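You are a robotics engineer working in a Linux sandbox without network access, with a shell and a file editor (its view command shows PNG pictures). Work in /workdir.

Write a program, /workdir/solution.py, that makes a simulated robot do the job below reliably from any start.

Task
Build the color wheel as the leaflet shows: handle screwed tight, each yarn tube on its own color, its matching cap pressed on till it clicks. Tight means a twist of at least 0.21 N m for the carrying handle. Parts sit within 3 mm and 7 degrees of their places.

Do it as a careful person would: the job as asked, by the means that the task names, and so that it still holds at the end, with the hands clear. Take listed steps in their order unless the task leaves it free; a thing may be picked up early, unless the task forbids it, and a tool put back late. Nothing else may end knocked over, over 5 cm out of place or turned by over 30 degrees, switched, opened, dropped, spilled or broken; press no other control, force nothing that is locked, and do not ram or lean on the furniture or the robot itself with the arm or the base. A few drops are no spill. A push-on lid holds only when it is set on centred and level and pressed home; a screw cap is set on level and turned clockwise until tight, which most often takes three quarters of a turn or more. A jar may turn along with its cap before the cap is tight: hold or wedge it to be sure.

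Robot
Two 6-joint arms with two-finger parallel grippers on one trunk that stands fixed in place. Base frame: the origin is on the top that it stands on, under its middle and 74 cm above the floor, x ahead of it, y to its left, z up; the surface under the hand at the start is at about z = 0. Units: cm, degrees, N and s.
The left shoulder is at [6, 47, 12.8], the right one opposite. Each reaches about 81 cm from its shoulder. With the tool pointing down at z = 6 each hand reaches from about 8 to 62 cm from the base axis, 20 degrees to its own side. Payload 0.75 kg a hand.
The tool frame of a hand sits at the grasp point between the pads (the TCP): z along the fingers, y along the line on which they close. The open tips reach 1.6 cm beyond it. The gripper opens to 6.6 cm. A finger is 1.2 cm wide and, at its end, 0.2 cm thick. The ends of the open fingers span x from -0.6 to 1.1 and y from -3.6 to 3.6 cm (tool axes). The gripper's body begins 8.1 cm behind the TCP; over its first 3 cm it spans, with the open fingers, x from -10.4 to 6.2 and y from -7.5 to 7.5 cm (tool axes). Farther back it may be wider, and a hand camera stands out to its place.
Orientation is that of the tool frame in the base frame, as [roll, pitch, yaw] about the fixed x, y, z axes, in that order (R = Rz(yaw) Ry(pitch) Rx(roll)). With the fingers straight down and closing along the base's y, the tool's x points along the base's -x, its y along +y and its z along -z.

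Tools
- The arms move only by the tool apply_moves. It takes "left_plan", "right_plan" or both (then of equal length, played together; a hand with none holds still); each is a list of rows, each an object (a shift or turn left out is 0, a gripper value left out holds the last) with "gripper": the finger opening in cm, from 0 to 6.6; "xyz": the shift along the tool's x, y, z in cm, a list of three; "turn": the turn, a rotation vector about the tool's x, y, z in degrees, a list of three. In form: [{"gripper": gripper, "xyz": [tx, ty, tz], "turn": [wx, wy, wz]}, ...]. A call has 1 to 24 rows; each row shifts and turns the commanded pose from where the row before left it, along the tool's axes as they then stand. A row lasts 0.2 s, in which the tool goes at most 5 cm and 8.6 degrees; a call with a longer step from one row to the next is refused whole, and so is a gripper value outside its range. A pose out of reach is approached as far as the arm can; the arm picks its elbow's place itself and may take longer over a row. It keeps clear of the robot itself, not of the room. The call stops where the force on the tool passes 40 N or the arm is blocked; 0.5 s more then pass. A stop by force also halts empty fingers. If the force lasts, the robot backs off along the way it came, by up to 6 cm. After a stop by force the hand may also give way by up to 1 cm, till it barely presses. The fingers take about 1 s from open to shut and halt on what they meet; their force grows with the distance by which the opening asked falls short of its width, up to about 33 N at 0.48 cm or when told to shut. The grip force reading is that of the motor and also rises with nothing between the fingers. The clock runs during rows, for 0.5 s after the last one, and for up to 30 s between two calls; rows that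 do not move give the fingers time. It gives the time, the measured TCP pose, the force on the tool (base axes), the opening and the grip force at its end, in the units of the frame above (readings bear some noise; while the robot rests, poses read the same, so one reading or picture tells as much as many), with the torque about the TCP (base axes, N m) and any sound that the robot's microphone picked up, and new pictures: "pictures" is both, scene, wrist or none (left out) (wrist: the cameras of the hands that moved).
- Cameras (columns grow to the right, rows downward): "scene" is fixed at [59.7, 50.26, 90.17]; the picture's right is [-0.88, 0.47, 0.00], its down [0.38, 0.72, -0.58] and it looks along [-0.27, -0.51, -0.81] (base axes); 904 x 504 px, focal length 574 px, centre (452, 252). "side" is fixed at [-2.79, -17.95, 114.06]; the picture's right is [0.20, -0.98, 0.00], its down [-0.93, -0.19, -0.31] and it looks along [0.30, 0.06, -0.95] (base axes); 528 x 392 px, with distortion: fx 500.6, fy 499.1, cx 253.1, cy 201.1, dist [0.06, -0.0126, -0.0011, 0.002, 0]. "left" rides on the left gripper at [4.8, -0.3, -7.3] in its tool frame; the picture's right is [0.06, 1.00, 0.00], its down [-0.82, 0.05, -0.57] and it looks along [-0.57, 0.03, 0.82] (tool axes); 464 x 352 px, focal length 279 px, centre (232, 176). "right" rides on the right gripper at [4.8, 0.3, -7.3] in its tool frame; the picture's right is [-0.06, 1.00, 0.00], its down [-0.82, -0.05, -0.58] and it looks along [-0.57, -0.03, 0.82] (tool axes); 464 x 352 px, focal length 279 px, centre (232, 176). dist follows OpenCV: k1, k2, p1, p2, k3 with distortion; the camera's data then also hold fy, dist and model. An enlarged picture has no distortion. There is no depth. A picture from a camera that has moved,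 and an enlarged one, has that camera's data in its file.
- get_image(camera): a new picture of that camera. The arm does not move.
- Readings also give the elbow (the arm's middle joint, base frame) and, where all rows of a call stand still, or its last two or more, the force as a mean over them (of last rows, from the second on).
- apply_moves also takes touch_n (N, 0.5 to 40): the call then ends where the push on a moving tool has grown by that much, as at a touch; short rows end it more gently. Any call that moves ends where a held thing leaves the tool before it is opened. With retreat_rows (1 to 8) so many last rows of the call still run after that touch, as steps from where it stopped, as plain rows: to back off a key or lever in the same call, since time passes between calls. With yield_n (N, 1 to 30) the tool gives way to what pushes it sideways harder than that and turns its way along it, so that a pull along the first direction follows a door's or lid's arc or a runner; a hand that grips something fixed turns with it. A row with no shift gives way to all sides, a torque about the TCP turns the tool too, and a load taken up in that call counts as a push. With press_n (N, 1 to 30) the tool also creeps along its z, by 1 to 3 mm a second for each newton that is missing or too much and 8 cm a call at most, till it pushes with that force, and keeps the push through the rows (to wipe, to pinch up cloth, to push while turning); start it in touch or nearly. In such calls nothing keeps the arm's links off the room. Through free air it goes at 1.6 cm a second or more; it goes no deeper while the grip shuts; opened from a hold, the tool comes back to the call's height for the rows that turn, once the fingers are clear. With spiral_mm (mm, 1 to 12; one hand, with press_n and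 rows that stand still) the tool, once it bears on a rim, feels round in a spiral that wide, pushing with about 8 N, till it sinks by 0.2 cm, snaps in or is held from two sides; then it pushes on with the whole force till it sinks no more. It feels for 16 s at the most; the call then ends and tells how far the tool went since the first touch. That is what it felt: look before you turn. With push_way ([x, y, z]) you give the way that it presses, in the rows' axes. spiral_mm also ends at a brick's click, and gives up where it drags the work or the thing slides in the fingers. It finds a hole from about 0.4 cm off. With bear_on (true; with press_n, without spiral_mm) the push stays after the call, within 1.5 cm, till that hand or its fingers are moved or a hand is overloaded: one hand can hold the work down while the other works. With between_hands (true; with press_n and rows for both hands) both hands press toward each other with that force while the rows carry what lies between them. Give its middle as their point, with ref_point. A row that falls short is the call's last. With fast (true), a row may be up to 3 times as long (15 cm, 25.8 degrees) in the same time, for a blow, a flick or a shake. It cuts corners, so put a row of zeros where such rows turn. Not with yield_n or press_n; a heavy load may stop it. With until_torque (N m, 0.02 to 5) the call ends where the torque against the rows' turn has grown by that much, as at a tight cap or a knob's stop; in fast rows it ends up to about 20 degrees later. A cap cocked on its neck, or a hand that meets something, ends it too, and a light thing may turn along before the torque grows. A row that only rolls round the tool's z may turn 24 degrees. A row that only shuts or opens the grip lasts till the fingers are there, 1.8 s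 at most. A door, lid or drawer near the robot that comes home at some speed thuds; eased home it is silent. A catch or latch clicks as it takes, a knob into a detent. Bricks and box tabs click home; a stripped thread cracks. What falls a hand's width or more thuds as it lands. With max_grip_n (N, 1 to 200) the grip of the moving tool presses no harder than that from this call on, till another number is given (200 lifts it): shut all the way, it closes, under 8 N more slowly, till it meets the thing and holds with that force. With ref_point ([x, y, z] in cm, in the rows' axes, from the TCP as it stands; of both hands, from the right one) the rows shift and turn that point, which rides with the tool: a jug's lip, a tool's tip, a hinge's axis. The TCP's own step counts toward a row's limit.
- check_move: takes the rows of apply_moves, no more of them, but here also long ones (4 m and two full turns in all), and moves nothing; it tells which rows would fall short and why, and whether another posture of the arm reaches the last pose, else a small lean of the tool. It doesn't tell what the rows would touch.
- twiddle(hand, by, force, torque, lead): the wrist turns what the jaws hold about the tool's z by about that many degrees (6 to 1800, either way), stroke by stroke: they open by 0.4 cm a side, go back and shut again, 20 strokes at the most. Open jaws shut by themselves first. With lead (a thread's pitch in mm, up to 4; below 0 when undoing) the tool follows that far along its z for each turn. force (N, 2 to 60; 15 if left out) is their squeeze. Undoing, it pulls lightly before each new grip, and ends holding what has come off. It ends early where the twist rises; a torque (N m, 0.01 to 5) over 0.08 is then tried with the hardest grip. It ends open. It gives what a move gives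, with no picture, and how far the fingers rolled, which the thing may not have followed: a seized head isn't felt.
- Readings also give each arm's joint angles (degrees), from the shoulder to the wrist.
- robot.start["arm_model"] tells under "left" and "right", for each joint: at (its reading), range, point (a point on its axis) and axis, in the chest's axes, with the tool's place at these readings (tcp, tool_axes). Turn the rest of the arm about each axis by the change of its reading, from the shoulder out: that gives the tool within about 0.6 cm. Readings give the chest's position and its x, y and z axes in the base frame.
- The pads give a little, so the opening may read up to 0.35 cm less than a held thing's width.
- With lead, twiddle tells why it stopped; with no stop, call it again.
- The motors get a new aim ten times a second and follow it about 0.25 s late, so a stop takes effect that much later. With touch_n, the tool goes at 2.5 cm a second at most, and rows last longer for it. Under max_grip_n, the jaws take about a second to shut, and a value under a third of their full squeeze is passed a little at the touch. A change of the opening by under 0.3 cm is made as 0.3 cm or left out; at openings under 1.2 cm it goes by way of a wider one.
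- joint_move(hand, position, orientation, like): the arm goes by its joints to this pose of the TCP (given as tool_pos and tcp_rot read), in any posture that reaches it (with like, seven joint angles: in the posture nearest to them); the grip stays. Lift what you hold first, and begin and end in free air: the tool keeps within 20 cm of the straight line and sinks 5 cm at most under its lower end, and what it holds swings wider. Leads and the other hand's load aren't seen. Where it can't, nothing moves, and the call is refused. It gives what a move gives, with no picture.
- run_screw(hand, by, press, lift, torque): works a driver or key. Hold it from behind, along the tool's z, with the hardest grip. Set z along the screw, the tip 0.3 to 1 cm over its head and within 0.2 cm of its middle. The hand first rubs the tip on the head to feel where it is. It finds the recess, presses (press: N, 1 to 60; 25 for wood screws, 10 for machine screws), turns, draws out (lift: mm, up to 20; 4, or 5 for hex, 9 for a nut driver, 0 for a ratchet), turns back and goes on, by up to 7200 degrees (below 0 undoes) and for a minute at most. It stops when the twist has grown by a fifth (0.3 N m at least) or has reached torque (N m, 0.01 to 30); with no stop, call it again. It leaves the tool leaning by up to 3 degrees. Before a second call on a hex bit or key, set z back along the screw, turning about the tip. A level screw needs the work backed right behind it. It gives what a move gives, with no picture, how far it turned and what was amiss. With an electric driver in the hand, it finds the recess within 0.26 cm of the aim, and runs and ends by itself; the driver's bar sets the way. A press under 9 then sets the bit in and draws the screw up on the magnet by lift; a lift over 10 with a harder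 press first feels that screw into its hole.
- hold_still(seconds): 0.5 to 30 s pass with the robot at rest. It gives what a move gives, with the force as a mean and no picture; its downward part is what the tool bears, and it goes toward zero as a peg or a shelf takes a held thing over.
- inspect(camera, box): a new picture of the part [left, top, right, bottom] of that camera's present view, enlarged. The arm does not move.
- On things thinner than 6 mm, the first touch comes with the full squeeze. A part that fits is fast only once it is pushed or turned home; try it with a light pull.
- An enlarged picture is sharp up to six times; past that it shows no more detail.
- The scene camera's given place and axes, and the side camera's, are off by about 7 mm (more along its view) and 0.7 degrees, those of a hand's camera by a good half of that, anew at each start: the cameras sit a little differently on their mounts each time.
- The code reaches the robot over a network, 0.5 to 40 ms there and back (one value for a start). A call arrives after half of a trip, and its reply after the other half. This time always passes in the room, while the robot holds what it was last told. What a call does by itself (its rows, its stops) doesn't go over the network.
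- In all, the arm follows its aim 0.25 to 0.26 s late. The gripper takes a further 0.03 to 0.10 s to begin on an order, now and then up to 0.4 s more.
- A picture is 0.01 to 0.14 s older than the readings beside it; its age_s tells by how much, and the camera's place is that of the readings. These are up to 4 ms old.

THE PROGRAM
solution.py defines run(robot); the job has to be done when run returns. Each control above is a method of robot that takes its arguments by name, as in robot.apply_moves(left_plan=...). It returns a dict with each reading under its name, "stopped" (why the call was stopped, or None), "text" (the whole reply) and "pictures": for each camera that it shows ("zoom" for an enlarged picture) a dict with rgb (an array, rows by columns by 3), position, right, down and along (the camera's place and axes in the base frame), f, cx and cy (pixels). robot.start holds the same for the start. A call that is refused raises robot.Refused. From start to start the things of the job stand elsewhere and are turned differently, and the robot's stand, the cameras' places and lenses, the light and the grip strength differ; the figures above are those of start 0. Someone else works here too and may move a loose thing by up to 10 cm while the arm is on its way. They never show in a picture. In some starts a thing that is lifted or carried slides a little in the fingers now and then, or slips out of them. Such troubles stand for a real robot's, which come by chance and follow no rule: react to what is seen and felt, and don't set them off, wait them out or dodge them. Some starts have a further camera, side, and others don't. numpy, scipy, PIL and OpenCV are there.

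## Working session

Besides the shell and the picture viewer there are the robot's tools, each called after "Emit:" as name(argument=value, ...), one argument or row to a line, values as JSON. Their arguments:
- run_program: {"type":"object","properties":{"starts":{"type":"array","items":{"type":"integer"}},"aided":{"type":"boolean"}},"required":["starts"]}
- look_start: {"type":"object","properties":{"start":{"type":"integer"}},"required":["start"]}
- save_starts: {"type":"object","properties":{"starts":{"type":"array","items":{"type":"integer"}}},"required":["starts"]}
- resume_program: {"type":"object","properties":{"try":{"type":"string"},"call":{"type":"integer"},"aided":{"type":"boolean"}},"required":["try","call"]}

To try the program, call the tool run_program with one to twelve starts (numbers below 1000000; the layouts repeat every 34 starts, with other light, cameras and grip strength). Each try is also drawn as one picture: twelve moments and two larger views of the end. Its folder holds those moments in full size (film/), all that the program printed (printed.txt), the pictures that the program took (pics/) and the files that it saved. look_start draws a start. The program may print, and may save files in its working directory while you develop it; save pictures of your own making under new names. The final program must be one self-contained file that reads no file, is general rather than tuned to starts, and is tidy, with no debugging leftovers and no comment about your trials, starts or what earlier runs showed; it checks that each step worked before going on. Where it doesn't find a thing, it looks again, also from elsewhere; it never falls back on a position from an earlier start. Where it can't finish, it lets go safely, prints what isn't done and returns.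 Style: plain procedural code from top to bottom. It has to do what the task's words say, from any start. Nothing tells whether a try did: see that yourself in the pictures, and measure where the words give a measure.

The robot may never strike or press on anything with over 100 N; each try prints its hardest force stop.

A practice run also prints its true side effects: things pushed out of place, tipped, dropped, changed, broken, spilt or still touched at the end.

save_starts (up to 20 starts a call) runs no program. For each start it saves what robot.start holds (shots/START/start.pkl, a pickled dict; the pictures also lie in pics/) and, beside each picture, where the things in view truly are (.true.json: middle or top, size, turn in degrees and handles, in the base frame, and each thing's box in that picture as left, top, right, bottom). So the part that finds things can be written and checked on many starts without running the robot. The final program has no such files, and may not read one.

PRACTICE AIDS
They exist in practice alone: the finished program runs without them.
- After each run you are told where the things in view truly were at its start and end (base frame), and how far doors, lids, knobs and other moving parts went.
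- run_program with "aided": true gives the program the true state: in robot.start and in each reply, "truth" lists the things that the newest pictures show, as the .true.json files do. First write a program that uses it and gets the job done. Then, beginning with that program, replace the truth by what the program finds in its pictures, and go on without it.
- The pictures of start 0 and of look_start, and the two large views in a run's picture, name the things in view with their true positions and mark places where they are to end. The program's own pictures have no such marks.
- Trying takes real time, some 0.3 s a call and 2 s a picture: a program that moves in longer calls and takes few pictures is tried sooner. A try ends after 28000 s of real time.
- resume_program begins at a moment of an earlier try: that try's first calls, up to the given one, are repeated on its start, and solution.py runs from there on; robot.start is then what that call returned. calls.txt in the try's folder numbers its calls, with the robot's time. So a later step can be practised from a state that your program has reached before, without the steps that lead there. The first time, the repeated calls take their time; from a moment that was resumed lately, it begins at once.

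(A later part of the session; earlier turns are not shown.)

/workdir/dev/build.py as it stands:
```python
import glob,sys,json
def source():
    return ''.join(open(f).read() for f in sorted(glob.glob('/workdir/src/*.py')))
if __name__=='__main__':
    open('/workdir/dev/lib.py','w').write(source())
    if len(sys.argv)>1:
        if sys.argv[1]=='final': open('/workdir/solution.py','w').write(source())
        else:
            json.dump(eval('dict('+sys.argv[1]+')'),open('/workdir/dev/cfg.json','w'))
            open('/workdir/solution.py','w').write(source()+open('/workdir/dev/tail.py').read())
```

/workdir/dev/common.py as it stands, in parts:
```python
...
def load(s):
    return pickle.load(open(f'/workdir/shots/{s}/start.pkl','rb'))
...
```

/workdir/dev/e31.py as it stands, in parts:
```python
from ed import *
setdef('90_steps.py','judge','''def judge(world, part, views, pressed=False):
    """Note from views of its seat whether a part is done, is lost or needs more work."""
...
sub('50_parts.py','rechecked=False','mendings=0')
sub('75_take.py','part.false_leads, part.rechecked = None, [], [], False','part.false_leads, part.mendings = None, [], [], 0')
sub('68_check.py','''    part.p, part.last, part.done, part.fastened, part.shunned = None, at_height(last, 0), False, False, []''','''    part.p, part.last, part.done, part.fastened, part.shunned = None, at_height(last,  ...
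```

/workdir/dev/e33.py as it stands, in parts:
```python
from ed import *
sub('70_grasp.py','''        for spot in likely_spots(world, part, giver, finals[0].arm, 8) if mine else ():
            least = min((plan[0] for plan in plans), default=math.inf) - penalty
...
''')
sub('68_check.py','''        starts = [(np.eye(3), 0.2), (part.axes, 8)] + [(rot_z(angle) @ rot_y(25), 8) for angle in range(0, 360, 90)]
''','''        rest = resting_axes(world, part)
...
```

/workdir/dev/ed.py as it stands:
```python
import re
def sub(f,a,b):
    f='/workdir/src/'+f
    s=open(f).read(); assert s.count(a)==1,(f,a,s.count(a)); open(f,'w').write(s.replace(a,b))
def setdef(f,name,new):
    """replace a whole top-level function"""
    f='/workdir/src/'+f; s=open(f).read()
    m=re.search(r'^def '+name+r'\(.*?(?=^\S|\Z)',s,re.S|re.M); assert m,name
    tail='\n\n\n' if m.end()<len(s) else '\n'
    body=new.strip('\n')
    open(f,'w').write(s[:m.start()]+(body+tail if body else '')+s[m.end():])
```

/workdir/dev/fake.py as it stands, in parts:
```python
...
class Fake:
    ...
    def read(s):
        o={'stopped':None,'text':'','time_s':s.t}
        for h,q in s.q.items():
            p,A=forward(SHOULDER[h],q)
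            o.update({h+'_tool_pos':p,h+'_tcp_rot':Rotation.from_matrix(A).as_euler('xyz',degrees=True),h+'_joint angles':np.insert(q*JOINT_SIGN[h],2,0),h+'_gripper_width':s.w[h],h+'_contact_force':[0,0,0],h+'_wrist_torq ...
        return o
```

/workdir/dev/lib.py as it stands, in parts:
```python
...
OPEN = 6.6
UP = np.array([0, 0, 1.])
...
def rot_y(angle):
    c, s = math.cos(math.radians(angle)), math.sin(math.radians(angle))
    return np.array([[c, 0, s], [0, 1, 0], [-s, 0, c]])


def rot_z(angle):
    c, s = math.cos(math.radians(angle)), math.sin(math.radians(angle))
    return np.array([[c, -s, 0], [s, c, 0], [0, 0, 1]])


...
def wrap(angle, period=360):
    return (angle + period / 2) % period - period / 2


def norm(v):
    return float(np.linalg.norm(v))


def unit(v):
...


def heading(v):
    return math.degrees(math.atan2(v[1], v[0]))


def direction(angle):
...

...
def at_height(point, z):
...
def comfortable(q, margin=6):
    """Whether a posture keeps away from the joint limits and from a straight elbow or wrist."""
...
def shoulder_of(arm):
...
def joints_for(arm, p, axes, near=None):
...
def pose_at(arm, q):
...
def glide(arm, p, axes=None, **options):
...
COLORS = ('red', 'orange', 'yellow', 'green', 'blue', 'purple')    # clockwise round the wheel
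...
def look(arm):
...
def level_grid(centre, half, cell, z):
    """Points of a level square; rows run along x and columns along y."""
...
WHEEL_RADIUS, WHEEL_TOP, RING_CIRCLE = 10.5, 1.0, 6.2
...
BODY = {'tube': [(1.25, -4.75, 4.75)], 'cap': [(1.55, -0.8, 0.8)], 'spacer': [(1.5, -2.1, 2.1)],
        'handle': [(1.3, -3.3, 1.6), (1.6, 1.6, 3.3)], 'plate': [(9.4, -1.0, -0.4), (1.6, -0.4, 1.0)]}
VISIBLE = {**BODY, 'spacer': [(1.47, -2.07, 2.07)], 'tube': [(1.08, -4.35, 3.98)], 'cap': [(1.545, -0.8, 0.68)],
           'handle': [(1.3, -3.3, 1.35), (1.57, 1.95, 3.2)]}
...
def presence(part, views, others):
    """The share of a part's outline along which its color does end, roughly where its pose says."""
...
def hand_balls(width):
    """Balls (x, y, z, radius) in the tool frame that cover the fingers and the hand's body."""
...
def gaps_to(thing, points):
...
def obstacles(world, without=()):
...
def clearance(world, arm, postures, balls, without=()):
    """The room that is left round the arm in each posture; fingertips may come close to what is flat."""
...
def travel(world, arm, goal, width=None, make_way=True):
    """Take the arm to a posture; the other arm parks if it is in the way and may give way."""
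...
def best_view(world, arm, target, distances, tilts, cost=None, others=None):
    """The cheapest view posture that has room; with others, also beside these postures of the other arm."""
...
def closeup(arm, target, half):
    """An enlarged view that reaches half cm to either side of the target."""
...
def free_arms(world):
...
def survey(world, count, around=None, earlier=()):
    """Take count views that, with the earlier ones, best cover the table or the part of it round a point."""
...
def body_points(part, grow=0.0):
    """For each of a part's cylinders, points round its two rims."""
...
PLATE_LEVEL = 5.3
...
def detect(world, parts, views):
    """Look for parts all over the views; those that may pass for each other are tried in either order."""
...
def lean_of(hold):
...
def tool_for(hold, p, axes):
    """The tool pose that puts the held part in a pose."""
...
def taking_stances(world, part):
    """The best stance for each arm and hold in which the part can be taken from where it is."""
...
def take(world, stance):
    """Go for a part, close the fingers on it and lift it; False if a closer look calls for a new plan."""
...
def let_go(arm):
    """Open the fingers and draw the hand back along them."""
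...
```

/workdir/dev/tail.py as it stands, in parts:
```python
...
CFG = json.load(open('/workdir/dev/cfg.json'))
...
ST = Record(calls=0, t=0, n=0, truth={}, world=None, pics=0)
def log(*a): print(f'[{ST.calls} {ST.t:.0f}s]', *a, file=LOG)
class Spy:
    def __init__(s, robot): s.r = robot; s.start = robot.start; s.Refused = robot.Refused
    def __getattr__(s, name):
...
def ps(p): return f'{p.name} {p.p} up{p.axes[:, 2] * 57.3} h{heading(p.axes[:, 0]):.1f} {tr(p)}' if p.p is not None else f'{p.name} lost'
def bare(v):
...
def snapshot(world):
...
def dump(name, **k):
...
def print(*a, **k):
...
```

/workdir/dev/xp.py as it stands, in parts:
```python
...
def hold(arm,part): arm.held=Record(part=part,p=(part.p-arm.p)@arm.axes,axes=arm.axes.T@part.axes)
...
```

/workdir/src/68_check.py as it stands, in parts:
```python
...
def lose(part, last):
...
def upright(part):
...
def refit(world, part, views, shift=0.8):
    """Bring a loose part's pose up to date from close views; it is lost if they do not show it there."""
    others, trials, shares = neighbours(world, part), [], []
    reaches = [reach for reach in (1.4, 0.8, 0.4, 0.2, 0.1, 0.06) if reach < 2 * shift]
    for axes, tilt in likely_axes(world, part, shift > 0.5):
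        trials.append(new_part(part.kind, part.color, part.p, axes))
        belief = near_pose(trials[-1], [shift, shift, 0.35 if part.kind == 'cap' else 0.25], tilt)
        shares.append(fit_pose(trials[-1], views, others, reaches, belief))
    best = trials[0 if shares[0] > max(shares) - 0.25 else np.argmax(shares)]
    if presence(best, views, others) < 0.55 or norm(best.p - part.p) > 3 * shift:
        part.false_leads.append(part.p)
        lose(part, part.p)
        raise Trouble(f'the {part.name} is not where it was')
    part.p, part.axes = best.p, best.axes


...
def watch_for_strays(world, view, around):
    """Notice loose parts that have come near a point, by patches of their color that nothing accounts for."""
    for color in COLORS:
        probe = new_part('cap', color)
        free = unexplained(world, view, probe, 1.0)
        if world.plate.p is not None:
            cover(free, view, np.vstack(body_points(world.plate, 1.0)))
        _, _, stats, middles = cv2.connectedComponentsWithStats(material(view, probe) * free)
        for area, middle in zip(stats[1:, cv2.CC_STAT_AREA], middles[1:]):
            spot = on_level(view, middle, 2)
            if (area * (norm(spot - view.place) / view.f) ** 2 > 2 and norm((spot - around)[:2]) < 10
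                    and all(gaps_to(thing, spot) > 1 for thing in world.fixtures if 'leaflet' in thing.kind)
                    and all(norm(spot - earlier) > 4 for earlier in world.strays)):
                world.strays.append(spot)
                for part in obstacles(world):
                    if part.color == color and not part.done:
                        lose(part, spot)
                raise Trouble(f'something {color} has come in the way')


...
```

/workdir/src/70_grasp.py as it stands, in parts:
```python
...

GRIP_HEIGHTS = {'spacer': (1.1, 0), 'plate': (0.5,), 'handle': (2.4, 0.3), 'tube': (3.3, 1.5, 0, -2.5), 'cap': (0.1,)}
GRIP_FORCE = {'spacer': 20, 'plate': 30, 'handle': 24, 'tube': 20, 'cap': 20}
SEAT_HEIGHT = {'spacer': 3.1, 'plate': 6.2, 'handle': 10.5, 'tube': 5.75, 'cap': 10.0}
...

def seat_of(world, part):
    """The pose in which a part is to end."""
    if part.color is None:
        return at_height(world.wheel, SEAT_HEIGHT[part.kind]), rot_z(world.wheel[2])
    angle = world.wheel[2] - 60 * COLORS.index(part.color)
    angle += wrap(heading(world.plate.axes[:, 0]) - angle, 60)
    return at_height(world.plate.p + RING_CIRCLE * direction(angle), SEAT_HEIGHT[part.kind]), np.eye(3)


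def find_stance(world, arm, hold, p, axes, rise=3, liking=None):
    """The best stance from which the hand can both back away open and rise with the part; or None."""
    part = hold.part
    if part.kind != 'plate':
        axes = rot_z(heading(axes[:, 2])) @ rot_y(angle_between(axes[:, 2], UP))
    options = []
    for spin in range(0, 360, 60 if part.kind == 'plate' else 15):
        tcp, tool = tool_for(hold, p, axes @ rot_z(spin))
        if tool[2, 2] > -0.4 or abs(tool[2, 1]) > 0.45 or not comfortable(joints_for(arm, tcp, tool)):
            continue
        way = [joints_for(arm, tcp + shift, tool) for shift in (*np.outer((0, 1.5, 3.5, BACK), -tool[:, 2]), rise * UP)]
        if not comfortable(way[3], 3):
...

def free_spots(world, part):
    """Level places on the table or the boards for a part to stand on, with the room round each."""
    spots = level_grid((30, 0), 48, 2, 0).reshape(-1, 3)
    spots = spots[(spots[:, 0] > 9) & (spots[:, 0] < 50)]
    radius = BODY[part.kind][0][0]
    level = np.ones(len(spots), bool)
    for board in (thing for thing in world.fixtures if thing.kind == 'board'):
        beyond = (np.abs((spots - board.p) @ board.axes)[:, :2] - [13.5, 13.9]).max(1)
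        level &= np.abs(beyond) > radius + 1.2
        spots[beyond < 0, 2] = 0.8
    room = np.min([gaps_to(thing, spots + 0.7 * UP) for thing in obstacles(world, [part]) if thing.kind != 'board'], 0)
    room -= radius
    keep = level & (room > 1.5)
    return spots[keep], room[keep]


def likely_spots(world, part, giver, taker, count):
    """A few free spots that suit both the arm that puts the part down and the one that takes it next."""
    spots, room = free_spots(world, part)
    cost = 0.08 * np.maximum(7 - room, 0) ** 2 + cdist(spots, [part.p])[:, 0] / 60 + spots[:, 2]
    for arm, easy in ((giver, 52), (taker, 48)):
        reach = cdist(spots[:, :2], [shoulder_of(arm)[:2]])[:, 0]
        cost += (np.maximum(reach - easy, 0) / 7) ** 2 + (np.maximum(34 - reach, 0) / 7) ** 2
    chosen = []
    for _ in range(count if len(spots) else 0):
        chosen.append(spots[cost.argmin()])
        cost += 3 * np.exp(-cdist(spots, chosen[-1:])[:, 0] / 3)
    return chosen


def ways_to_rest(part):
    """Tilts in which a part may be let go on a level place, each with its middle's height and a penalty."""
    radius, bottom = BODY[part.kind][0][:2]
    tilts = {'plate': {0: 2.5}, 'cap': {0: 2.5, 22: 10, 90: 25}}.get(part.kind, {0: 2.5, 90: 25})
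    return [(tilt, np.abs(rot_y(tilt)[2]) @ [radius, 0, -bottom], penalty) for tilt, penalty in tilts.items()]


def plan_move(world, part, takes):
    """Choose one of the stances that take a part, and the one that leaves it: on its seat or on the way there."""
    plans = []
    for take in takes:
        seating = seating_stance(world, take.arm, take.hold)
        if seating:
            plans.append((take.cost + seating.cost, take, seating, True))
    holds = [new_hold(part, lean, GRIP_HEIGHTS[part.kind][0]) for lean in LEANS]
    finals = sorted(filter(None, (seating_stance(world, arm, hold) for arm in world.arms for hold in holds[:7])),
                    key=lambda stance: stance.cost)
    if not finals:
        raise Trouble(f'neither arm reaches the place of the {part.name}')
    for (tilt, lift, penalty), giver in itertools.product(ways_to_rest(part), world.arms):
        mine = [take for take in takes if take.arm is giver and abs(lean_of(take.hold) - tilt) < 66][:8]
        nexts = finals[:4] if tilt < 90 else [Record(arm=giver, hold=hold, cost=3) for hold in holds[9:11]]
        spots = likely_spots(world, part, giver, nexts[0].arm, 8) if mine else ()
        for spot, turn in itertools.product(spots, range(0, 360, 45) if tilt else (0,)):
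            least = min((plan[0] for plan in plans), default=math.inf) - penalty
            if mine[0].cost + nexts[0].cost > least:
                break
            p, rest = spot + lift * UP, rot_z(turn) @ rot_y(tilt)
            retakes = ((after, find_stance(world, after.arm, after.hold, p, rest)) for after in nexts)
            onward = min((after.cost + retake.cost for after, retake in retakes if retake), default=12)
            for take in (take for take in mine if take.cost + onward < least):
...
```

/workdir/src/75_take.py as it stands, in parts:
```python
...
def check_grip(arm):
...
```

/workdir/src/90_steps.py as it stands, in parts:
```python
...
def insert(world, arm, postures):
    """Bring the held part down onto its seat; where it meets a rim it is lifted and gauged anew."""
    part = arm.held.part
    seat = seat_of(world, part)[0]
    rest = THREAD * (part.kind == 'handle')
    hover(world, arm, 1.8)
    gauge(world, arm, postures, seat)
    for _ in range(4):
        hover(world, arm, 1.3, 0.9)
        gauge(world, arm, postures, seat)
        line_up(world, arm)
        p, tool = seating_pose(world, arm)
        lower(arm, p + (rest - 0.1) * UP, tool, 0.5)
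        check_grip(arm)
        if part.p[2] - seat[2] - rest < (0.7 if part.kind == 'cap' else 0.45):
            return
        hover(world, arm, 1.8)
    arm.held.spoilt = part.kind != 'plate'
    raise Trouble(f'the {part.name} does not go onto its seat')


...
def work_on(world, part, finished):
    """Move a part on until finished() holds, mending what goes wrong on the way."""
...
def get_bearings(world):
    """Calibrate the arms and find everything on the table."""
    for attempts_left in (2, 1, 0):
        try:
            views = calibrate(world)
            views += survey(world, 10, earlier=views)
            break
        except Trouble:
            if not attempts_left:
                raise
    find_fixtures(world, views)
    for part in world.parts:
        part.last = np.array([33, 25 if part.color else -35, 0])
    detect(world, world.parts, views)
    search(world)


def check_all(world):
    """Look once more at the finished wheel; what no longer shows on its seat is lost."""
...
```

```bash
cd /workdir/dev; cat > /tmp/e.py <<'E'
import sys; sys.path.insert(0,'/workdir/dev')
from ed import *
setdef('68_check.py','search','''def loose_parts(world):
    return [part for part in obstacles(world) if part.kind in VISIBLE and not part.done]


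def search(world):
    """Look for the lost parts, first round where they were last and then all over the table."""
    views = []
    for count, within in ((4, 10), (8, math.inf), (8, math.inf)):
        lost = [part for part in world.parts if part.p is None]
        if not lost:
            return
        for part in loose_parts(world):     # it may have been taken for the lost one of its color
            if any(part.color == other.color and norm(part.p - other.last) < within for other in lost):
                lose(part, part.p)
        views += survey(world, count, lost[0].last if within < math.inf else None, views)
        detect(world, [part for part in world.parts if part.p is None], views)
    for part in world.parts:
        part.false_leads = []
''')
sub('68_check.py',"""                for part in obstacles(world):
                    if part.color == color and not part.done:
""","""                for part in loose_parts(world):
                    if part.color == color:
""")
sub('68_check.py',"presence(best, views, others) < 0.55 or","presence(best, views, others) < (0.55 if shift > 0.5 else 0.35) or")
setdef('70_grasp.py','seat_of','''def seat_of(world, part):
    """The pose in which a part is to end."""
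    if part.color is None:
        return at_height(world.wheel, SEAT_HEIGHT[part.kind]), rot_z(world.wheel[2])
    middle, angle = world.wheel, world.wheel[2] - 60 * COLORS.index(part.color)
    if world.plate.done:
        middle, angle = world.plate.p, angle + wrap(heading(world.plate.axes[:, 0]) - angle, 60)
    return at_height(middle + RING_CIRCLE * direction(angle), SEAT_HEIGHT[part.kind]), np.eye(3)


def its_turn(world, part):
    """Whether the leaflet's steps before the part's own are done."""
    return all(other.done for other in world.parts if STEPS.index(other.kind) < STEPS.index(part.kind))


def distance_from_post(world, part):
    """How near a part comes to the wheel's axis."""
    return min(cdist(np.linspace(*np.split(rims, 2), 9).reshape(-1, 3)[:, :2], [world.wheel[:2]]).min()
               for rims in body_points(part))
''')
sub('70_grasp.py',"GRIP_HEIGHTS = ","STEPS = ('spacer', 'plate', 'handle', 'tube', 'cap')\nGRIP_HEIGHTS = ")
sub('70_grasp.py',"""    for take in takes:
        seating""","""    for take in takes if its_turn(world, part) else ():
        seating""")
setdef('70_grasp.py','free_spots','''def free_spots(world, part, span):
    """Level places on the table or the boards for a part that spans so far from its middle, and the room round each."""
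    spots = level_grid((30, 0), 48, 2, 0).reshape(-1, 3)
    spots = spots[(spots[:, 0] > 9) & (spots[:, 0] < 50)]
    level = np.ones(len(spots), bool)
    for board in (thing for thing in world.fixtures if thing.kind == 'board'):
        beyond = (np.abs((spots - board.p) @ board.axes)[:, :2] - [13.5, 13.9]).max(1)
        level &= np.abs(beyond) > span + 1.2
        spots[beyond < 0, 2] = 0.8
    room = np.min([gaps_to(thing, spots + 0.7 * UP) for thing in obstacles(world, [part]) if thing.kind != 'board'], 0)
    keep = level & (room > span + 1.5)
    return spots[keep], room[keep] - BODY[part.kind][0][0]
''')
sub('70_grasp.py','def likely_spots(world, part, giver, taker, count):','def likely_spots(world, part, span, giver, taker):')
sub('70_grasp.py','free_spots(world, part)\n','free_spots(world, part, span)\n')
sub('70_grasp.py','for _ in range(count if len(spots) else 0):','for _ in range(8 if len(spots) else 0):')
sub('70_grasp.py',"spots = likely_spots(world, part, giver, nexts[0].arm, 8) if mine else ()","spots = likely_spots(world, part, span, giver, nexts[0].arm) if mine else ()")
sub('70_grasp.py',"for (tilt, lift, penalty), giver in","for (tilt, span, lift, penalty), giver in")
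setdef('70_grasp.py','ways_to_rest','''def ways_to_rest(part):
    """Tilts in which a part may be let go on a level place, each with its span, its middle's height and a penalty."""
    radius, bottom = BODY[part.kind][0][:2]
    tilts = {'plate': {0: 2.5}, 'cap': {0: 2.5, 22: 10, 90: 25}}.get(part.kind, {0: 2.5, 90: 25})
    return [(tilt, max(radius, -bottom * (tilt == 90)), np.abs(rot_y(tilt)[2]) @ [radius, 0, -bottom], penalty)
            for tilt, penalty in tilts.items()]
''')
sub('75_take.py',"""    check_grip(arm)
    glide(arm, at_height(arm.p, pose_at(arm, stance.above)[0][2]), step=1.5)
""","""    check_grip(arm)
    overhang = BODY['plate'][0][0] + 0.4 - distance_from_post(world, part)
    if world.plate.done and part.p[2] < PLATE_LEVEL - 1 and overhang > 0:
        glide(arm, arm.p + 0.6 * UP + overhang * unit(at_height(part.p - world.wheel, 0)), step=1)
    glide(arm, at_height(arm.p, pose_at(arm, stance.above)[0][2]), step=1.5)
""")
setdef('90_steps.py','build','''def lies_ready(world, part):
    """Whether a part is off the wheel base, where the plate would cover it; the handle has to stand as well."""
    return part.p is None or (len(free_arms(world)) == 2 and distance_from_post(world, part) > WHEEL_RADIUS
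                              and (upright(part) or part is not world.handle))


def build(world):
    get_bearings(world)
    for part in world.parts[2:]:
        work_on(world, part, lambda: lies_ready(world, part))
    for _ in range(2):
        for part in world.parts:
            work_on(world, part, lambda: part.done)
        check_all(world)
        if all(part.done for part in world.parts):
            return
''')
sub('90_steps.py',"views += survey(world, 10, earlier=views)","views += survey(world, 12, earlier=views)")
E
python /tmp/e.py; python build.py; cat syn.py; (python t49.py '03[23]*' > /tmp/a.txt 2>&1 &) ; python t49.py '02[89]*' > /tmp/b.txt 2>&1; sleep 50; cat /tmp/a.txt /tmp/b.txt
```

```text
from pv import *
import time,copy
W=[pickle.load(open(sorted(glob.glob(d+'/state_*.pkl'))[0],'rb')) for d in sorted(glob.glob('/workdir/runs/02[89]*')+glob.glob('/workdir/runs/032*')+glob.glob('/workdir/runs/026_start8'))]
def sd(s): return f'{s.arm.name[0]} c{s.cost:.1f} l{lean_of(s.hold) * -np.sign(s.hold.axes[0, 2] + 1e-9):.0f} h{1*(np.array([0,0,1])-s.hold.p)@s.hold.axes[:,2]:.1f} {s.p.round()} t{angle_between(s.axes[:,2],UP):.0f}'
def make(seed):
    rng=np.random.default_rng(seed); w=copy.deepcopy(W[seed%len(W)])
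    B=[f for f in w.fixtures if f.kind=='board' and f.p[1]>0][0]; R=[f for f in w.fixtures if f.kind=='racks'][0]; L=[f for f in w.fixtures if 'leaflet' in f.kind][0]
    L.p=L.p+[rng.uniform(-.5,.5),rng.uniform(-3,3),0]
    for p in w.parts[3:]: p.p=None
    for p in w.parts[:3]: p.p,p.axes=seat_of(w,p); p.done=True
    placed=[]
    for p in w.parts[3:]:
        while True:
            l=np.array([*rng.uniform(-14.6,14.6,2),0]); c=B.p+B.axes@l
            if gaps_to(R,c+1.5*UP)<1.8 or any(norm(c-o)<4.3 for o in placed): continue
            over=np.abs(l[:2])-[13.5,13.9]; k=over.argmax(); out=B.axes[:,k]*np.sign(l[k])
            if p.kind=='tube':
                if over[k]<-0.25: p.p,p.axes=at_height(c,5.55),np.eye(3)
                else:
                    d=rot_z(rng.normal(0,8))@out; foot=c+out*(0.5-over[k]); 
                    for tilt in range(90,30,-3):
                        up=d*math.sin(math.radians(tilt))+UP*math.cos(math.radians(tilt))
                        p.p,p.axes=foot+4.75*up+UP*1.25*math.sin(math.radians(tilt)),axes_along(up)
                        if gaps_to(L,np.vstack(body_points(p))).min()>-0.02 and gaps_to(L,p.p+np.linspace(-3.5,3.5,8)[:,None]*up).min()>1.2: break
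            else:
                if over[k]<0: p.p,p.axes=at_height(c,1.6),np.eye(3)
                else: p.p,p.axes=at_height(c+0.3*out,1.3),axes_along(UP+0.43*out)
            pts=np.vstack(body_points(p)+[p.p])
            if all(gaps_to(o,pts).min()>0 for o in obstacles(w,[p]) if o.kind not in('board',)): break
        placed.append(c); p.oriented=True
    return w
def test(seed,verbose=False):
    w=make(seed); n=0;T=0
    for p in w.parts[3:]:
        t=time.time(); o=[]; p0=(p.p.round(1),p.axes[:,2].round(1))
        for k in range(5):
            try: a,b,fin=plan_move(w,p,taking_stances(w,p))
            except Trouble as e: o.append('FAIL '+str(e)); break
            o.append(sd(a)+' > '+sd(b)); p.p,p.axes=b.p,b.axes; n+=1
            if not fin and p.axes[2,2]>0.8: p.axes=np.eye(3); p.p=p.p*[1,1,0]+UP*(-BODY[p.kind][0][1]+0.8*(p.p[2]+BODY[p.kind][0][1]>0.7))
            if fin: break
        p.p,p.axes=seat_of(w,p); p.done=True
        if verbose or 'FAIL' in o[-1] or len(o)>3: print(seed,p.name,*p0,f'{time.time()-t:.1f}s',' | '.join(o),flush=True)
    return n
if __name__=='__main__':
    t=time.time(); print([test(s) for s in range(int(sys.argv[1]),int(sys.argv[2]))],time.time()-t)
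032_start108 | 26 | 10s
032_start109 | 26 | 10s | handle e[ 2.4 -0.5  2.2] 180/85
032_start112 | 26 | 10s
032_start115 | 26 | 11s | green tube e[0.3 1.3 0.2] 0/0
032_start122 | 26 | 10s
032_start130 | 26 | 11s | spacer e[-0.5  1.4 -0.1] 94/90
033_start141 | 26 | 11s
033_start142 | 26 | 11s
033_start147 | 26 | 11s
033_start148 | 26 | 11s
033_start149 | 26 | 11s
033_start150 | 26 | 10s | orange cap MISSING | purple cap e[-0.   0.   0.4] 61/0
028_start0 | 26 | 10s
028_start2 | 26 | 10s
028_start4 | 26 | 10s
028_start9 | 26 | 11s
029_start0 | 26 | 10s
029_start1 | 26 | 11s
029_start16 | 26 | 11s
029_start3 | 26 | 11s
```

```bash
cd /workdir/dev; python build.py "dump=1"; (python rr.py '033*' > /tmp/a.txt 2>&1 &) ; timeout 300 python syn.py 4 8; cat /tmp/a.txt | cut -c1-200
```

```text
[15, 19, 14, 16] 95.6316773891449
033_start141 | 35 | 0447 purple tube LOST e0=1.3 pr0.04
033_start142 | 31
033_start147 | 51 | 0451 purple tube e3.4 e0=2.9 dt40 pr0.58 | 0453 purple tube LOST e0=3.4 pr0.46 | 0463 purple tube e6.9 e0=6.9 dt0 pr0.55 | 0465 purple tube e7.0 e0=6.9 dt0 pr0.77 | 0481 purple tub
033_start148 | 34 | 0057 handle LOST e0=4.9 pr0.09
033_start149 | 40
033_start150 | 34 | 0106 spacer LOST e0=5.6 pr0.11 | 0408 purple tube LOST e0=20.6 pr0.00 | 0556 red cap e0.6 e0=0.7 dt21 pr0.83
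```

Emit:
run_program(
  starts=[181],
  aided=true,
)

```text
start 181: the program ran to its end; ended at 920 s after 760 calls; force stops 0; side effects: none; picture: runs/034_start181/film.png
truly, at the start (base frame, cm): color wheel base middle [34.1, -10.6, 4.3], turned -103.0 degrees; long spacer middle [26.6, -25.2, 1.5], turned 176.0 degrees; tube guide plate middle [34.6, -48.2, 2.6], turned -88.0 degrees; red yarn tube middle [44.4, 8.7, 5.6], turned 37.0 degrees; orange yarn tube middle [28.8, 33.2, 5.6], turned -88.0 degrees; yellow yarn tube middle [47.5, 40.4, 1.2], turned 172.0 degrees; green yarn tube middle [35.9, 1.0, 2.0], turned -166.0 degrees; blue yarn tube middle [21.1, 19.0, 5.6], turned -13.0 degrees; purple yarn tube middle [27.1, 26.3, 5.6], turned 168.0 degrees; carrying handle middle [35.9, -31.1, 2.3], turned -117.0 degrees; red tube cap middle [24.8, 6.5, 1.6], turned 93.0 degrees; orange tube cap middle [20.6, 12.8, 1.6], turned -161.0 degrees; yellow tube cap middle [30.1, 6.3, 1.6], turned -163.0 degrees; green tube cap middle [22.0, 34.5, 1.4], turned -7.0 degrees; blue tube cap middle [20.7, 25.3, 1.6], turned 19.0 degrees; purple tube cap middle [26.9, 21.6, 1.6], turned 100.0 degrees
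truly, at the end (base frame, cm): color wheel base middle [34.1, -10.6, 4.3], turned -103.0 degrees; long spacer middle [34.2, -10.6, 3.1], turned -8.0 degrees; tube guide plate middle [34.1, -10.6, 6.2], turned -43.0 degrees; red yarn tube middle [40.2, -12.0, 5.8], turned -98.0 degrees; orange yarn tube middle [35.9, -16.5, 5.8], turned -124.0 degrees; yellow yarn tube middle [29.9, -15.1, 5.8], turned 153.0 degrees; green yarn tube middle [28.1, -9.2, 5.8], turned -80.0 degrees; blue yarn tube middle [32.3, -4.7, 5.8], turned 17.0 degrees; purple yarn tube middle [38.3, -6.1, 5.8], turned 51.0 degrees; carrying handle middle [34.1, -10.6, 10.5], turned -94.0 degrees; red tube cap middle [40.2, -12.0, 10.0], turned 59.0 degrees; orange tube cap middle [35.9, -16.5, 10.0], turned -172.0 degrees; yellow tube cap middle [29.9, -15.1, 10.0], turned 120.0 degrees; green tube cap middle [22.0, 34.5, 1.4], turned -8.0 degrees; blue tube cap middle [20.7, 25.3, 1.6], turned 19.0 degrees; purple tube cap middle [26.9, 21.6, 1.6], turned 101.0 degrees
purple cap: there is no way to move the purple cap
purple cap: there is no way to move the purple cap
purple cap: there is no way to move the purple cap
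purple cap: there is no way to move the purple cap
purple cap: there is no way to move the purple cap
purple cap: there is no way to move the purple cap
purple cap: there is no way to move the purple cap
purple cap: there is no way to move the purple cap
purple cap: there is no way to move the purple cap
purple cap: there is no way to move the purple cap
purple cap: there is no way to move the purple cap
purple cap: there is no way to move the purple cap
purple cap: there is no way to move the purple cap
purple cap: there is no way to move the purple cap
purple cap: there is no way to move the purple cap
purple cap: there is no way to move the purple cap
purple cap: there is no way to move the purple cap
purple cap: there is no way to move the purple cap
Stopped: gave up on the purple cap.
Not done: purple cap, blue cap, green cap.
```

```bash
cd /workdir/dev; head -17 ../runs/034_start181/log.txt | cut -c1-130; grep -E "pressed|snap" ../runs/034_start181/log.txt | cut -c1-140; cat > t54.py <<'E'
from pv import *
w=pickle.load(open(sorted(glob.glob('/workdir/runs/034_start181/state_*.pkl'))[-1],'rb'))
p=[x for x in w.parts if x.name=='purple cap'][0]; print(p.p,p.axes[:,2],p.oriented)
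for o in obstacles(w,[p]):
    g=gaps_to(o,p.p)
    if g<6: print(o.name,o.p,g)
print(len(taking_stances(w,p)))
E
python t54.py
```

```text
[59 67s] detect 10.6s 
    spacer [ 26.45 -25.43   1.5 ] up[ 4.11 57.15  0.57] h-3.5 T[26.6, -25.2, 1.5] t90 
    plate [ 34.38 -48.38   3.02] up[ 0.99 -1.33 57.28] h2.5 T[34.6, -48.2, 2.6] t0 
    handle [ 35.73 -31.22   2.44] up[25.53 51.17  3.59] h-26.4 T[35.9, -31.1, 2.3] t87 
    red tube [44.28  8.65  5.62] up[ 0.   0.  57.3] h0.0 T[44.4, 8.7, 5.6] t0 
    orange tube [28.74 32.69  5.62] up[ 0.   0.  57.3] h0.0 T[28.8, 33.2, 5.6] t0 
    yellow tube [47.6  39.92  1.82] up[ -8.25 -56.69   1.36] h-8.3 T[47.5, 40.4, 1.2] t90 
    purple tube [27.1  26.16  5.99] up[ 0.   0.  57.3] h0.0 T[27.1, 26.3, 5.6] t0 
    blue tube [20.79 19.14  5.7 ] up[ 0.   0.  57.3] h0.0 T[21.1, 19.0, 5.6] t0 
    green tube [35.78  0.89  1.99] up[ -0.89 -56.19  11.18] h2.6 T[35.9, 1.0, 2.0] t80 
    red cap [24.61  6.33  1.71] up[ 0.   0.  57.3] h0.0 T[24.8, 6.5, 1.6] t0 
    orange cap [20.55 12.62  1.98] up[ 0.   0.  57.3] h0.0 T[20.6, 12.8, 1.6] t0 
    yellow cap [29.92  6.15  1.63] up[ 0.   0.  57.3] h0.0 T[30.1, 6.3, 1.6] t0 
    purple cap [27.03 21.35  2.05] up[ 19.4  -51.03 -17.39] h41.3 T[26.9, 21.6, 1.6] t0 
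    blue cap [20.75 25.08  1.89] up[ 0.   0.  57.3] h0.0 T[20.7, 25.3, 1.6] t0 
    green cap [22.11 34.36  1.38] up[ 0.   25.51 51.31] h0.0 T[22.0, 34.5, 1.4] t28
[59 67s] wheel [ 33.96 -10.72 -13.  ]
[672 809s] heard: snap
[672 809s] pressed False [ 0.7 -1.2 13.6] moved [-0.07 -0.06 -0.13] calls 3
[712 854s] heard: snap
[712 854s] pressed False [ 2.8  0.3 13.3] moved [-0.05 -0.03 -0.23] calls 3
[747 897s] heard: snap
[747 897s] pressed False [0.5 0.  9.7] moved [-0.   -0.1  -0.14] calls 2
[26.85 21.46  1.31] [-0.  0. -1.] True
board [33.53 19.72  0.  ] 0.5058678046493978
blue cap [20.75 25.08  1.89] 5.548850550557018
0
```

```bash
cd /workdir/dev; ls ../runs/034_start181/state_* | tail -3; cat > h_drop.py <<'E'
def build(world):
    get_bearings(world)
    caps=[p for p in world.parts if p.kind=='cap' and not p.done]
    for part,spot,tilt in zip(caps,((33,44),(14,22),(24,30)),(135,135,92)):
        if part.axes[2,2]<0: part.axes=np.eye(3); part.p[2]=1.6
        part.oriented=False
        for _ in range(3):
            takes=[s for s in taking_stances(world,part) if 25<lean_of(s.hold)<50]
            if take(world,takes[0]): break
        arm=takes[0].arm; best=None
        for z in np.arange(2.5,20,0.7):
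            for turn in range(0,360,30):
                for spin in range(0,360,10):
                    tcp,tool=tool_for(arm.held,np.array([*spot,z]),rot_z(turn)@rot_y(tilt)@rot_z(spin))
                    if abs(tool[2,1])>0.2: continue
                    q=joints_for(arm,tcp,tool)
                    if comfortable(q) and clearance(world,arm,[q],hand_balls(5),[part])[0]>0.6: best=q; break
                if best is not None: break
            if best is not None: break
        log('drop at',z,best)
        travel(world,arm,best); let_go(arm); lose(part,np.array([*spot,0.])); search(world)
        if part.p is None: continue
        places=[]
        for tilts in ((5,),(20,),(40,),(40,),(55,),(55,)):
            q=best_view(world,arm,part.p,(15,18,23),tilts,lambda pl: norm(pl-part.p)/20+sum(3*math.exp(-norm(pl-e)/8) for e in places))
            if q is None: continue
            travel(world,arm,q,OPEN); v=closeup(arm,part.p,6); places.append(v.place); v2=look(arm)
            dump('cap',world=snapshot(world),part=part.name,views=[bare(v),bare(v2)],truth=ST.truth); log(ps(part))
E
python build.py "dump=1,state='/workdir/runs/034_start181/state_0752.pkl',hook='/workdir/dev/h_drop.py'"
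```

```text
../runs/034_start181/state_0717.pkl
../runs/034_start181/state_0752.pkl
../runs/034_start181/state_0759.pkl
```

Emit:
resume_program(
  try="034_start181",
  call=752,
  aided=true,
)

```text
start 181: the program ran to its end; ended at 903 s after 0 calls; force stops 0; side effects: none; picture: runs/035_start181/film.png
truly, at the start (base frame, cm): color wheel base middle [34.1, -10.6, 4.3], turned -103.0 degrees; long spacer middle [26.6, -25.2, 1.5], turned 176.0 degrees; tube guide plate middle [34.6, -48.2, 2.6], turned -88.0 degrees; red yarn tube middle [44.4, 8.7, 5.6], turned 37.0 degrees; orange yarn tube middle [28.8, 33.2, 5.6], turned -88.0 degrees; yellow yarn tube middle [47.5, 40.4, 1.2], turned 172.0 degrees; green yarn tube middle [35.9, 1.0, 2.0], turned -166.0 degrees; blue yarn tube middle [21.1, 19.0, 5.6], turned -13.0 degrees; purple yarn tube middle [27.1, 26.3, 5.6], turned 168.0 degrees; carrying handle middle [35.9, -31.1, 2.3], turned -117.0 degrees; red tube cap middle [24.8, 6.5, 1.6], turned 93.0 degrees; orange tube cap middle [20.6, 12.8, 1.6], turned -161.0 degrees; yellow tube cap middle [30.1, 6.3, 1.6], turned -163.0 degrees; green tube cap middle [22.0, 34.5, 1.4], turned -7.0 degrees; blue tube cap middle [20.7, 25.3, 1.6], turned 19.0 degrees; purple tube cap middle [26.9, 21.6, 1.6], turned 100.0 degrees
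truly, at the end (base frame, cm): color wheel base middle [34.1, -10.6, 4.3], turned -103.0 degrees; long spacer middle [34.2, -10.6, 3.1], turned -8.0 degrees; tube guide plate middle [34.1, -10.6, 6.2], turned -43.0 degrees; red yarn tube middle [40.2, -12.0, 5.8], turned -98.0 degrees; orange yarn tube middle [35.9, -16.5, 5.8], turned -124.0 degrees; yellow yarn tube middle [29.9, -15.1, 5.8], turned 153.0 degrees; green yarn tube middle [28.1, -9.2, 5.8], turned -80.0 degrees; blue yarn tube middle [32.3, -4.7, 5.8], turned 17.0 degrees; purple yarn tube middle [38.3, -6.1, 5.8], turned 51.0 degrees; carrying handle middle [34.1, -10.6, 10.5], turned -94.0 degrees; red tube cap middle [40.2, -12.0, 10.0], turned 59.0 degrees; orange tube cap middle [35.9, -16.5, 10.0], turned -172.0 degrees; yellow tube cap middle [29.9, -15.1, 10.0], turned 120.0 degrees; green tube cap middle [22.0, 34.5, 1.4], turned -8.0 degrees; blue tube cap middle [20.7, 25.3, 1.6], turned 19.0 degrees; purple tube cap middle [26.9, 21.6, 1.6], turned 101.0 degrees
=None, clicks=0, first_picture=robot.start['pictures'][name])
                                         ~~~~~~~~~~~~~~~~~~~~~~~^^^^^^
KeyError: 'left'
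```

```bash
cd /workdir/dev; python - <<'E'
from ed import *
sub('../dev/tail.py',"s.start = robot.start;","s.start = {**robot.start, 'pictures': {'left': None, 'right': None}} if CFG.get('state') else robot.start;")
E
python build.py "dump=1,state='/workdir/runs/034_start181/state_0752.pkl',hook='/workdir/dev/h_drop.py'"; sed -n 750,753p ../runs/034_start181/calls.txt
```

```text
750 899.5 s inspect
751 903.1 s apply_moves
752 903.1 s inspect
753 905.6 s apply_moves
```

Emit:
resume_program(
  try="034_start181",
  call=752,
  aided=true,
)

```text
start 181: the program ran to its end; ended at 915 s after 9 calls; force stops 0; side effects: wheel cap purple is still touched; picture: runs/036_start181/film.png
truly, at the start (base frame, cm): color wheel base middle [34.1, -10.6, 4.3], turned -103.0 degrees; long spacer middle [26.6, -25.2, 1.5], turned 176.0 degrees; tube guide plate middle [34.6, -48.2, 2.6], turned -88.0 degrees; red yarn tube middle [44.4, 8.7, 5.6], turned 37.0 degrees; orange yarn tube middle [28.8, 33.2, 5.6], turned -88.0 degrees; yellow yarn tube middle [47.5, 40.4, 1.2], turned 172.0 degrees; green yarn tube middle [35.9, 1.0, 2.0], turned -166.0 degrees; blue yarn tube middle [21.1, 19.0, 5.6], turned -13.0 degrees; purple yarn tube middle [27.1, 26.3, 5.6], turned 168.0 degrees; carrying handle middle [35.9, -31.1, 2.3], turned -117.0 degrees; red tube cap middle [24.8, 6.5, 1.6], turned 93.0 degrees; orange tube cap middle [20.6, 12.8, 1.6], turned -161.0 degrees; yellow tube cap middle [30.1, 6.3, 1.6], turned -163.0 degrees; green tube cap middle [22.0, 34.5, 1.4], turned -7.0 degrees; blue tube cap middle [20.7, 25.3, 1.6], turned 19.0 degrees; purple tube cap middle [26.9, 21.6, 1.6], turned 100.0 degrees
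truly, at the end (base frame, cm): color wheel base middle [34.1, -10.6, 4.3], turned -103.0 degrees; tube guide plate middle [34.1, -10.6, 6.2], turned -43.0 degrees; red yarn tube middle [40.2, -12.0, 5.8], turned -98.0 degrees; orange yarn tube middle [35.9, -16.5, 5.8], turned -124.0 degrees; yellow yarn tube middle [29.9, -15.1, 5.8], turned 153.0 degrees; green yarn tube middle [28.1, -9.2, 5.8], turned -80.0 degrees; blue yarn tube middle [32.3, -4.7, 5.8], turned 17.0 degrees; purple yarn tube middle [38.3, -6.1, 5.8], turned 51.0 degrees; carrying handle middle [34.1, -10.6, 10.5], turned -94.0 degrees; red tube cap middle [40.2, -12.0, 10.0], turned 59.0 degrees; orange tube cap middle [35.9, -16.5, 10.0], turned -172.0 degrees; yellow tube cap middle [29.9, -15.1, 10.0], turned 120.0 degrees; green tube cap middle [22.0, 34.5, 1.4], turned -8.0 degrees; blue tube cap middle [20.7, 25.3, 1.6], turned 19.0 degrees; purple tube cap middle [27.1, 21.8, 4.7], turned 97.0 degrees; sample tube board middle [33.3, 20.0, 1.3], turned -90.0 degrees
~~~~~~^^^
  File "solution.py", line 89, in skeleton
    waist = rot_z(q[0])
                  ~^^^
TypeError: 'NoneType' object is not subscriptable
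```

```bash
cd /workdir/dev; cat > h_drop.py <<'E'
def drop_posture(world,arm,part,tilts):
    spots,room=free_spots(world,part,2)
    spots=spots[room>3.5][::3]
    for tilt in tilts:
        for z in (3,4.5,6,8,10,13):
            for spot in spots:
                for turn in range(0,360,30):
                    for spin in (30,210,150,330):
                        tcp,tool=tool_for(arm.held,spot+z*UP,rot_z(turn)@rot_y(tilt)@rot_z(heading(arm.held.axes[1])-90+(spin in(210,330))*180))
                        if abs(tool[2,1])>0.2 or spin in (150,330): continue
                        q=joints_for(arm,tcp,tool)
                        if comfortable(q) and clearance(world,arm,[q],hand_balls(5),[part])[0]>0.6: log('drop at',z,spot,tilt,q); return q,spot
def build(world):
    get_bearings(world)
    caps=[p for p in world.parts if p.kind=='cap' and not p.done]
    for part,tilts in zip(caps,((130,115,100),(130,115,100),(92,))):
        if part.axes[2,2]<0.5: part.axes=np.eye(3); part.p[2]=1.6
        part.oriented=False
        for _ in range(3):
            takes=sorted([s for s in taking_stances(world,part) if 25<lean_of(s.hold)<50],key=lambda s:-round(lean_of(s.hold)))
            if take(world,takes[0]): break
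        arm=takes[0].arm
        best,spot=drop_posture(world,arm,part,tilts)
        travel(world,arm,best); let_go(arm); lose(part,spot); search(world)
        if part.p is None: continue
        places=[]; arm=min(world.arms,key=lambda a:norm(shoulder_of(a)-part.p))
        for tilts in ((5,),(20,),(40,),(40,),(55,),(55,)):
            q=best_view(world,arm,part.p,(15,18,23),tilts,lambda pl: norm(pl-part.p)/20+sum(3*math.exp(-norm(pl-e)/8) for e in places))
            if q is None: continue
            travel(world,arm,q,OPEN); v=closeup(arm,part.p,6); places.append(v.place); v2=look(arm)
            dump('cap',world=snapshot(world),part=part.name,views=[bare(v),bare(v2)],truth=ST.truth); log(ps(part))
E
cat > /tmp/t.py <<'E'
from pv import *
import time
log=print
exec(open('h_drop.py').read())
w=pickle.load(open('/workdir/runs/034_start181/state_0752.pkl','rb'))
for part in [p for p in w.parts if p.kind=='cap' and not p.done]:
    if part.axes[2,2]<0.5: part.axes=np.eye(3); part.p[2]=1.6
    s=sorted([s for s in taking_stances(w,part) if 25<lean_of(s.hold)<50],key=lambda s:-round(lean_of(s.hold)))[0]
    s.arm.held=s.hold; t=time.time(); print(lean_of(s.hold),s.hold.axes[0,2]); drop_posture(w,s.arm,part,(130,115,100)); drop_posture(w,s.arm,part,(92,)); s.arm.held=None; print(time.time()-t)
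E
PYTHONPATH=. python /tmp/t.py
```

```text
Traceback (most recent call last):
  File "/tmp/t.py", line 1, in <module>
    from pv import *
  File "/workdir/dev/pv.py", line 1, in <module>
    from vis import *
  File "/workdir/dev/vis.py", line 1, in <module>
    from lib import *; import lib, common as cm, pickle
    ^^^^^^^^^^^^^^^^^
  File "/workdir/dev/lib.py", line 6, in <module>
    import cv2
ModuleNotFoundError: No module named 'cv2'
```

```bash
cd /workdir/dev; cp /tmp/t.py t55.py; python t55.py
```

```text
45.0 -0.7071067811865475
0.9831111431121826
45.0 -0.7071067811865475
0.9325506687164307
45.0 0.7071067811865475
0.964942455291748
```

```bash
cd /workdir/dev; python - <<'E'
s=open('h_drop.py').read()
a=s.index("        for z in (3"); b=s.index("def build")
s=s[:a]+'''        spins=[sp for sp in range(0,360,5) if abs((rot_y(tilt)@rot_z(sp)@arm.held.axes.T)[2,1])<0.05]
        for z in (3,4.5,6,8,10,13):
            for spot in spots:
                for turn in range(0,360,30):
                    for spin in spins:
                        tcp,tool=tool_for(arm.held,spot+z*UP,rot_z(turn)@rot_y(tilt)@rot_z(spin))
                        q=joints_for(arm,tcp,tool)
                        if comfortable(q) and clearance(world,arm,[q],hand_balls(5),[part])[0]>0.6: log('drop at',z,spot,tilt,q); return q,spot
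'''+s[b:]
open('h_drop.py','w').write(s)
E
python t55.py; python build.py "dump=1,state='/workdir/runs/034_start181/state_0752.pkl',hook='/workdir/dev/h_drop.py'"
```

```text
45.0 -0.7071067811865475
drop at 13 [ 10. -30.   0.] 130 [117.34  16.8  129.92 -35.67 112.79 -18.74]
drop at 3 [ 10. -30.   0.] 92 [ 54.8   11.49 130.87  18.04  82.26  14.98]
1.2124085426330566
45.0 -0.7071067811865475
drop at 13 [ 10. -30.   0.] 130 [117.34  16.8  129.92 -35.67 112.79 -18.74]
drop at 3 [ 10. -30.   0.] 92 [ 54.8   11.49 130.87  18.04  82.26  14.98]
1.3011295795440674
45.0 0.7071067811865475
drop at 6 [24.  10.   0.8] 130 [ -94.6    33.91  115.33   83.5    88.05 -149.33]
drop at 3 [ 10. -24.   0.] 92 [-78.49  60.91  38.4  -39.67  49.4   59.47]
0.443591833114624
```

```bash
cd /workdir/dev; sed -i 's/spots=spots\[room>3.5\]\[::3\]/spots=spots[(room>3.5)\&(spots[:,0]>19)][::2]/' h_drop.py; python t55.py
```

```text
45.0 -0.7071067811865475
drop at 13 [ 20. -24.   0.] 130 [ 97.1   20.13 123.64 -55.98 106.55 -29.46]
drop at 3 [ 20. -24.   0.] 92 [ 80.18  20.32 115.76 -28.09  84.17 -26.52]
0.44471073150634766
45.0 -0.7071067811865475
drop at 13 [ 20. -24.   0.] 130 [ 97.1   20.13 123.64 -55.98 106.55 -29.46]
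drop at 3 [ 20. -24.   0.] 92 [ 80.18  20.32 115.76 -28.09  84.17 -26.52]
0.41111159324645996
45.0 0.7071067811865475
drop at 6 [24.  12.   0.8] 130 [ -94.86   32.    120.     83.37   87.86 -152.1 ]
drop at 3 [ 20. -24.   0.] 92 [-83.77  57.84  44.48  29.38  36.93 -40.95]
0.3457658290863037
```

Emit:
resume_program(
  try="034_start181",
  call=752,
  aided=true,
)

```text
start 181: the program ran to its end; ended at 1038 s after 115 calls; force stops 0; side effects: none; picture: runs/037_start181/film.png
truly, at the start (base frame, cm): color wheel base middle [34.1, -10.6, 4.3], turned -103.0 degrees; long spacer middle [26.6, -25.2, 1.5], turned 176.0 degrees; tube guide plate middle [34.6, -48.2, 2.6], turned -88.0 degrees; red yarn tube middle [44.4, 8.7, 5.6], turned 37.0 degrees; orange yarn tube middle [28.8, 33.2, 5.6], turned -88.0 degrees; yellow yarn tube middle [47.5, 40.4, 1.2], turned 172.0 degrees; green yarn tube middle [35.9, 1.0, 2.0], turned -166.0 degrees; blue yarn tube middle [21.1, 19.0, 5.6], turned -13.0 degrees; purple yarn tube middle [27.1, 26.3, 5.6], turned 168.0 degrees; carrying handle middle [35.9, -31.1, 2.3], turned -117.0 degrees; red tube cap middle [24.8, 6.5, 1.6], turned 93.0 degrees; orange tube cap middle [20.6, 12.8, 1.6], turned -161.0 degrees; yellow tube cap middle [30.1, 6.3, 1.6], turned -163.0 degrees; green tube cap middle [22.0, 34.5, 1.4], turned -7.0 degrees; blue tube cap middle [20.7, 25.3, 1.6], turned 19.0 degrees; purple tube cap middle [26.9, 21.6, 1.6], turned 100.0 degrees
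truly, at the end (base frame, cm): color wheel base middle [34.1, -10.6, 4.3], turned -103.0 degrees; tube guide plate middle [34.1, -10.6, 6.2], turned -43.0 degrees; red yarn tube middle [40.2, -12.0, 5.8], turned -98.0 degrees; orange yarn tube middle [35.9, -16.5, 5.8], turned -124.0 degrees; yellow yarn tube middle [29.9, -15.1, 5.8], turned 153.0 degrees; green yarn tube middle [28.1, -9.2, 5.8], turned -80.0 degrees; blue yarn tube middle [32.3, -4.7, 5.8], turned 17.0 degrees; purple yarn tube middle [38.3, -6.1, 5.8], turned 51.0 degrees; carrying handle middle [34.1, -10.6, 10.5], turned -94.0 degrees; red tube cap middle [40.2, -12.0, 10.0], turned 59.0 degrees; orange tube cap middle [35.9, -16.5, 10.0], turned -172.0 degrees; yellow tube cap middle [29.9, -15.1, 10.0], turned 120.0 degrees; green tube cap middle [19.9, -23.9, 1.6], turned 27.0 degrees; blue tube cap middle [10.1, 10.0, 0.8], turned -60.0 degrees; purple tube cap middle [10.9, -18.8, 1.6], turned -118.0 degrees; wheel parts board middle [32.7, -41.7, 0.8], turned -86.0 degrees
Not done: purple cap, blue cap, green cap.
```

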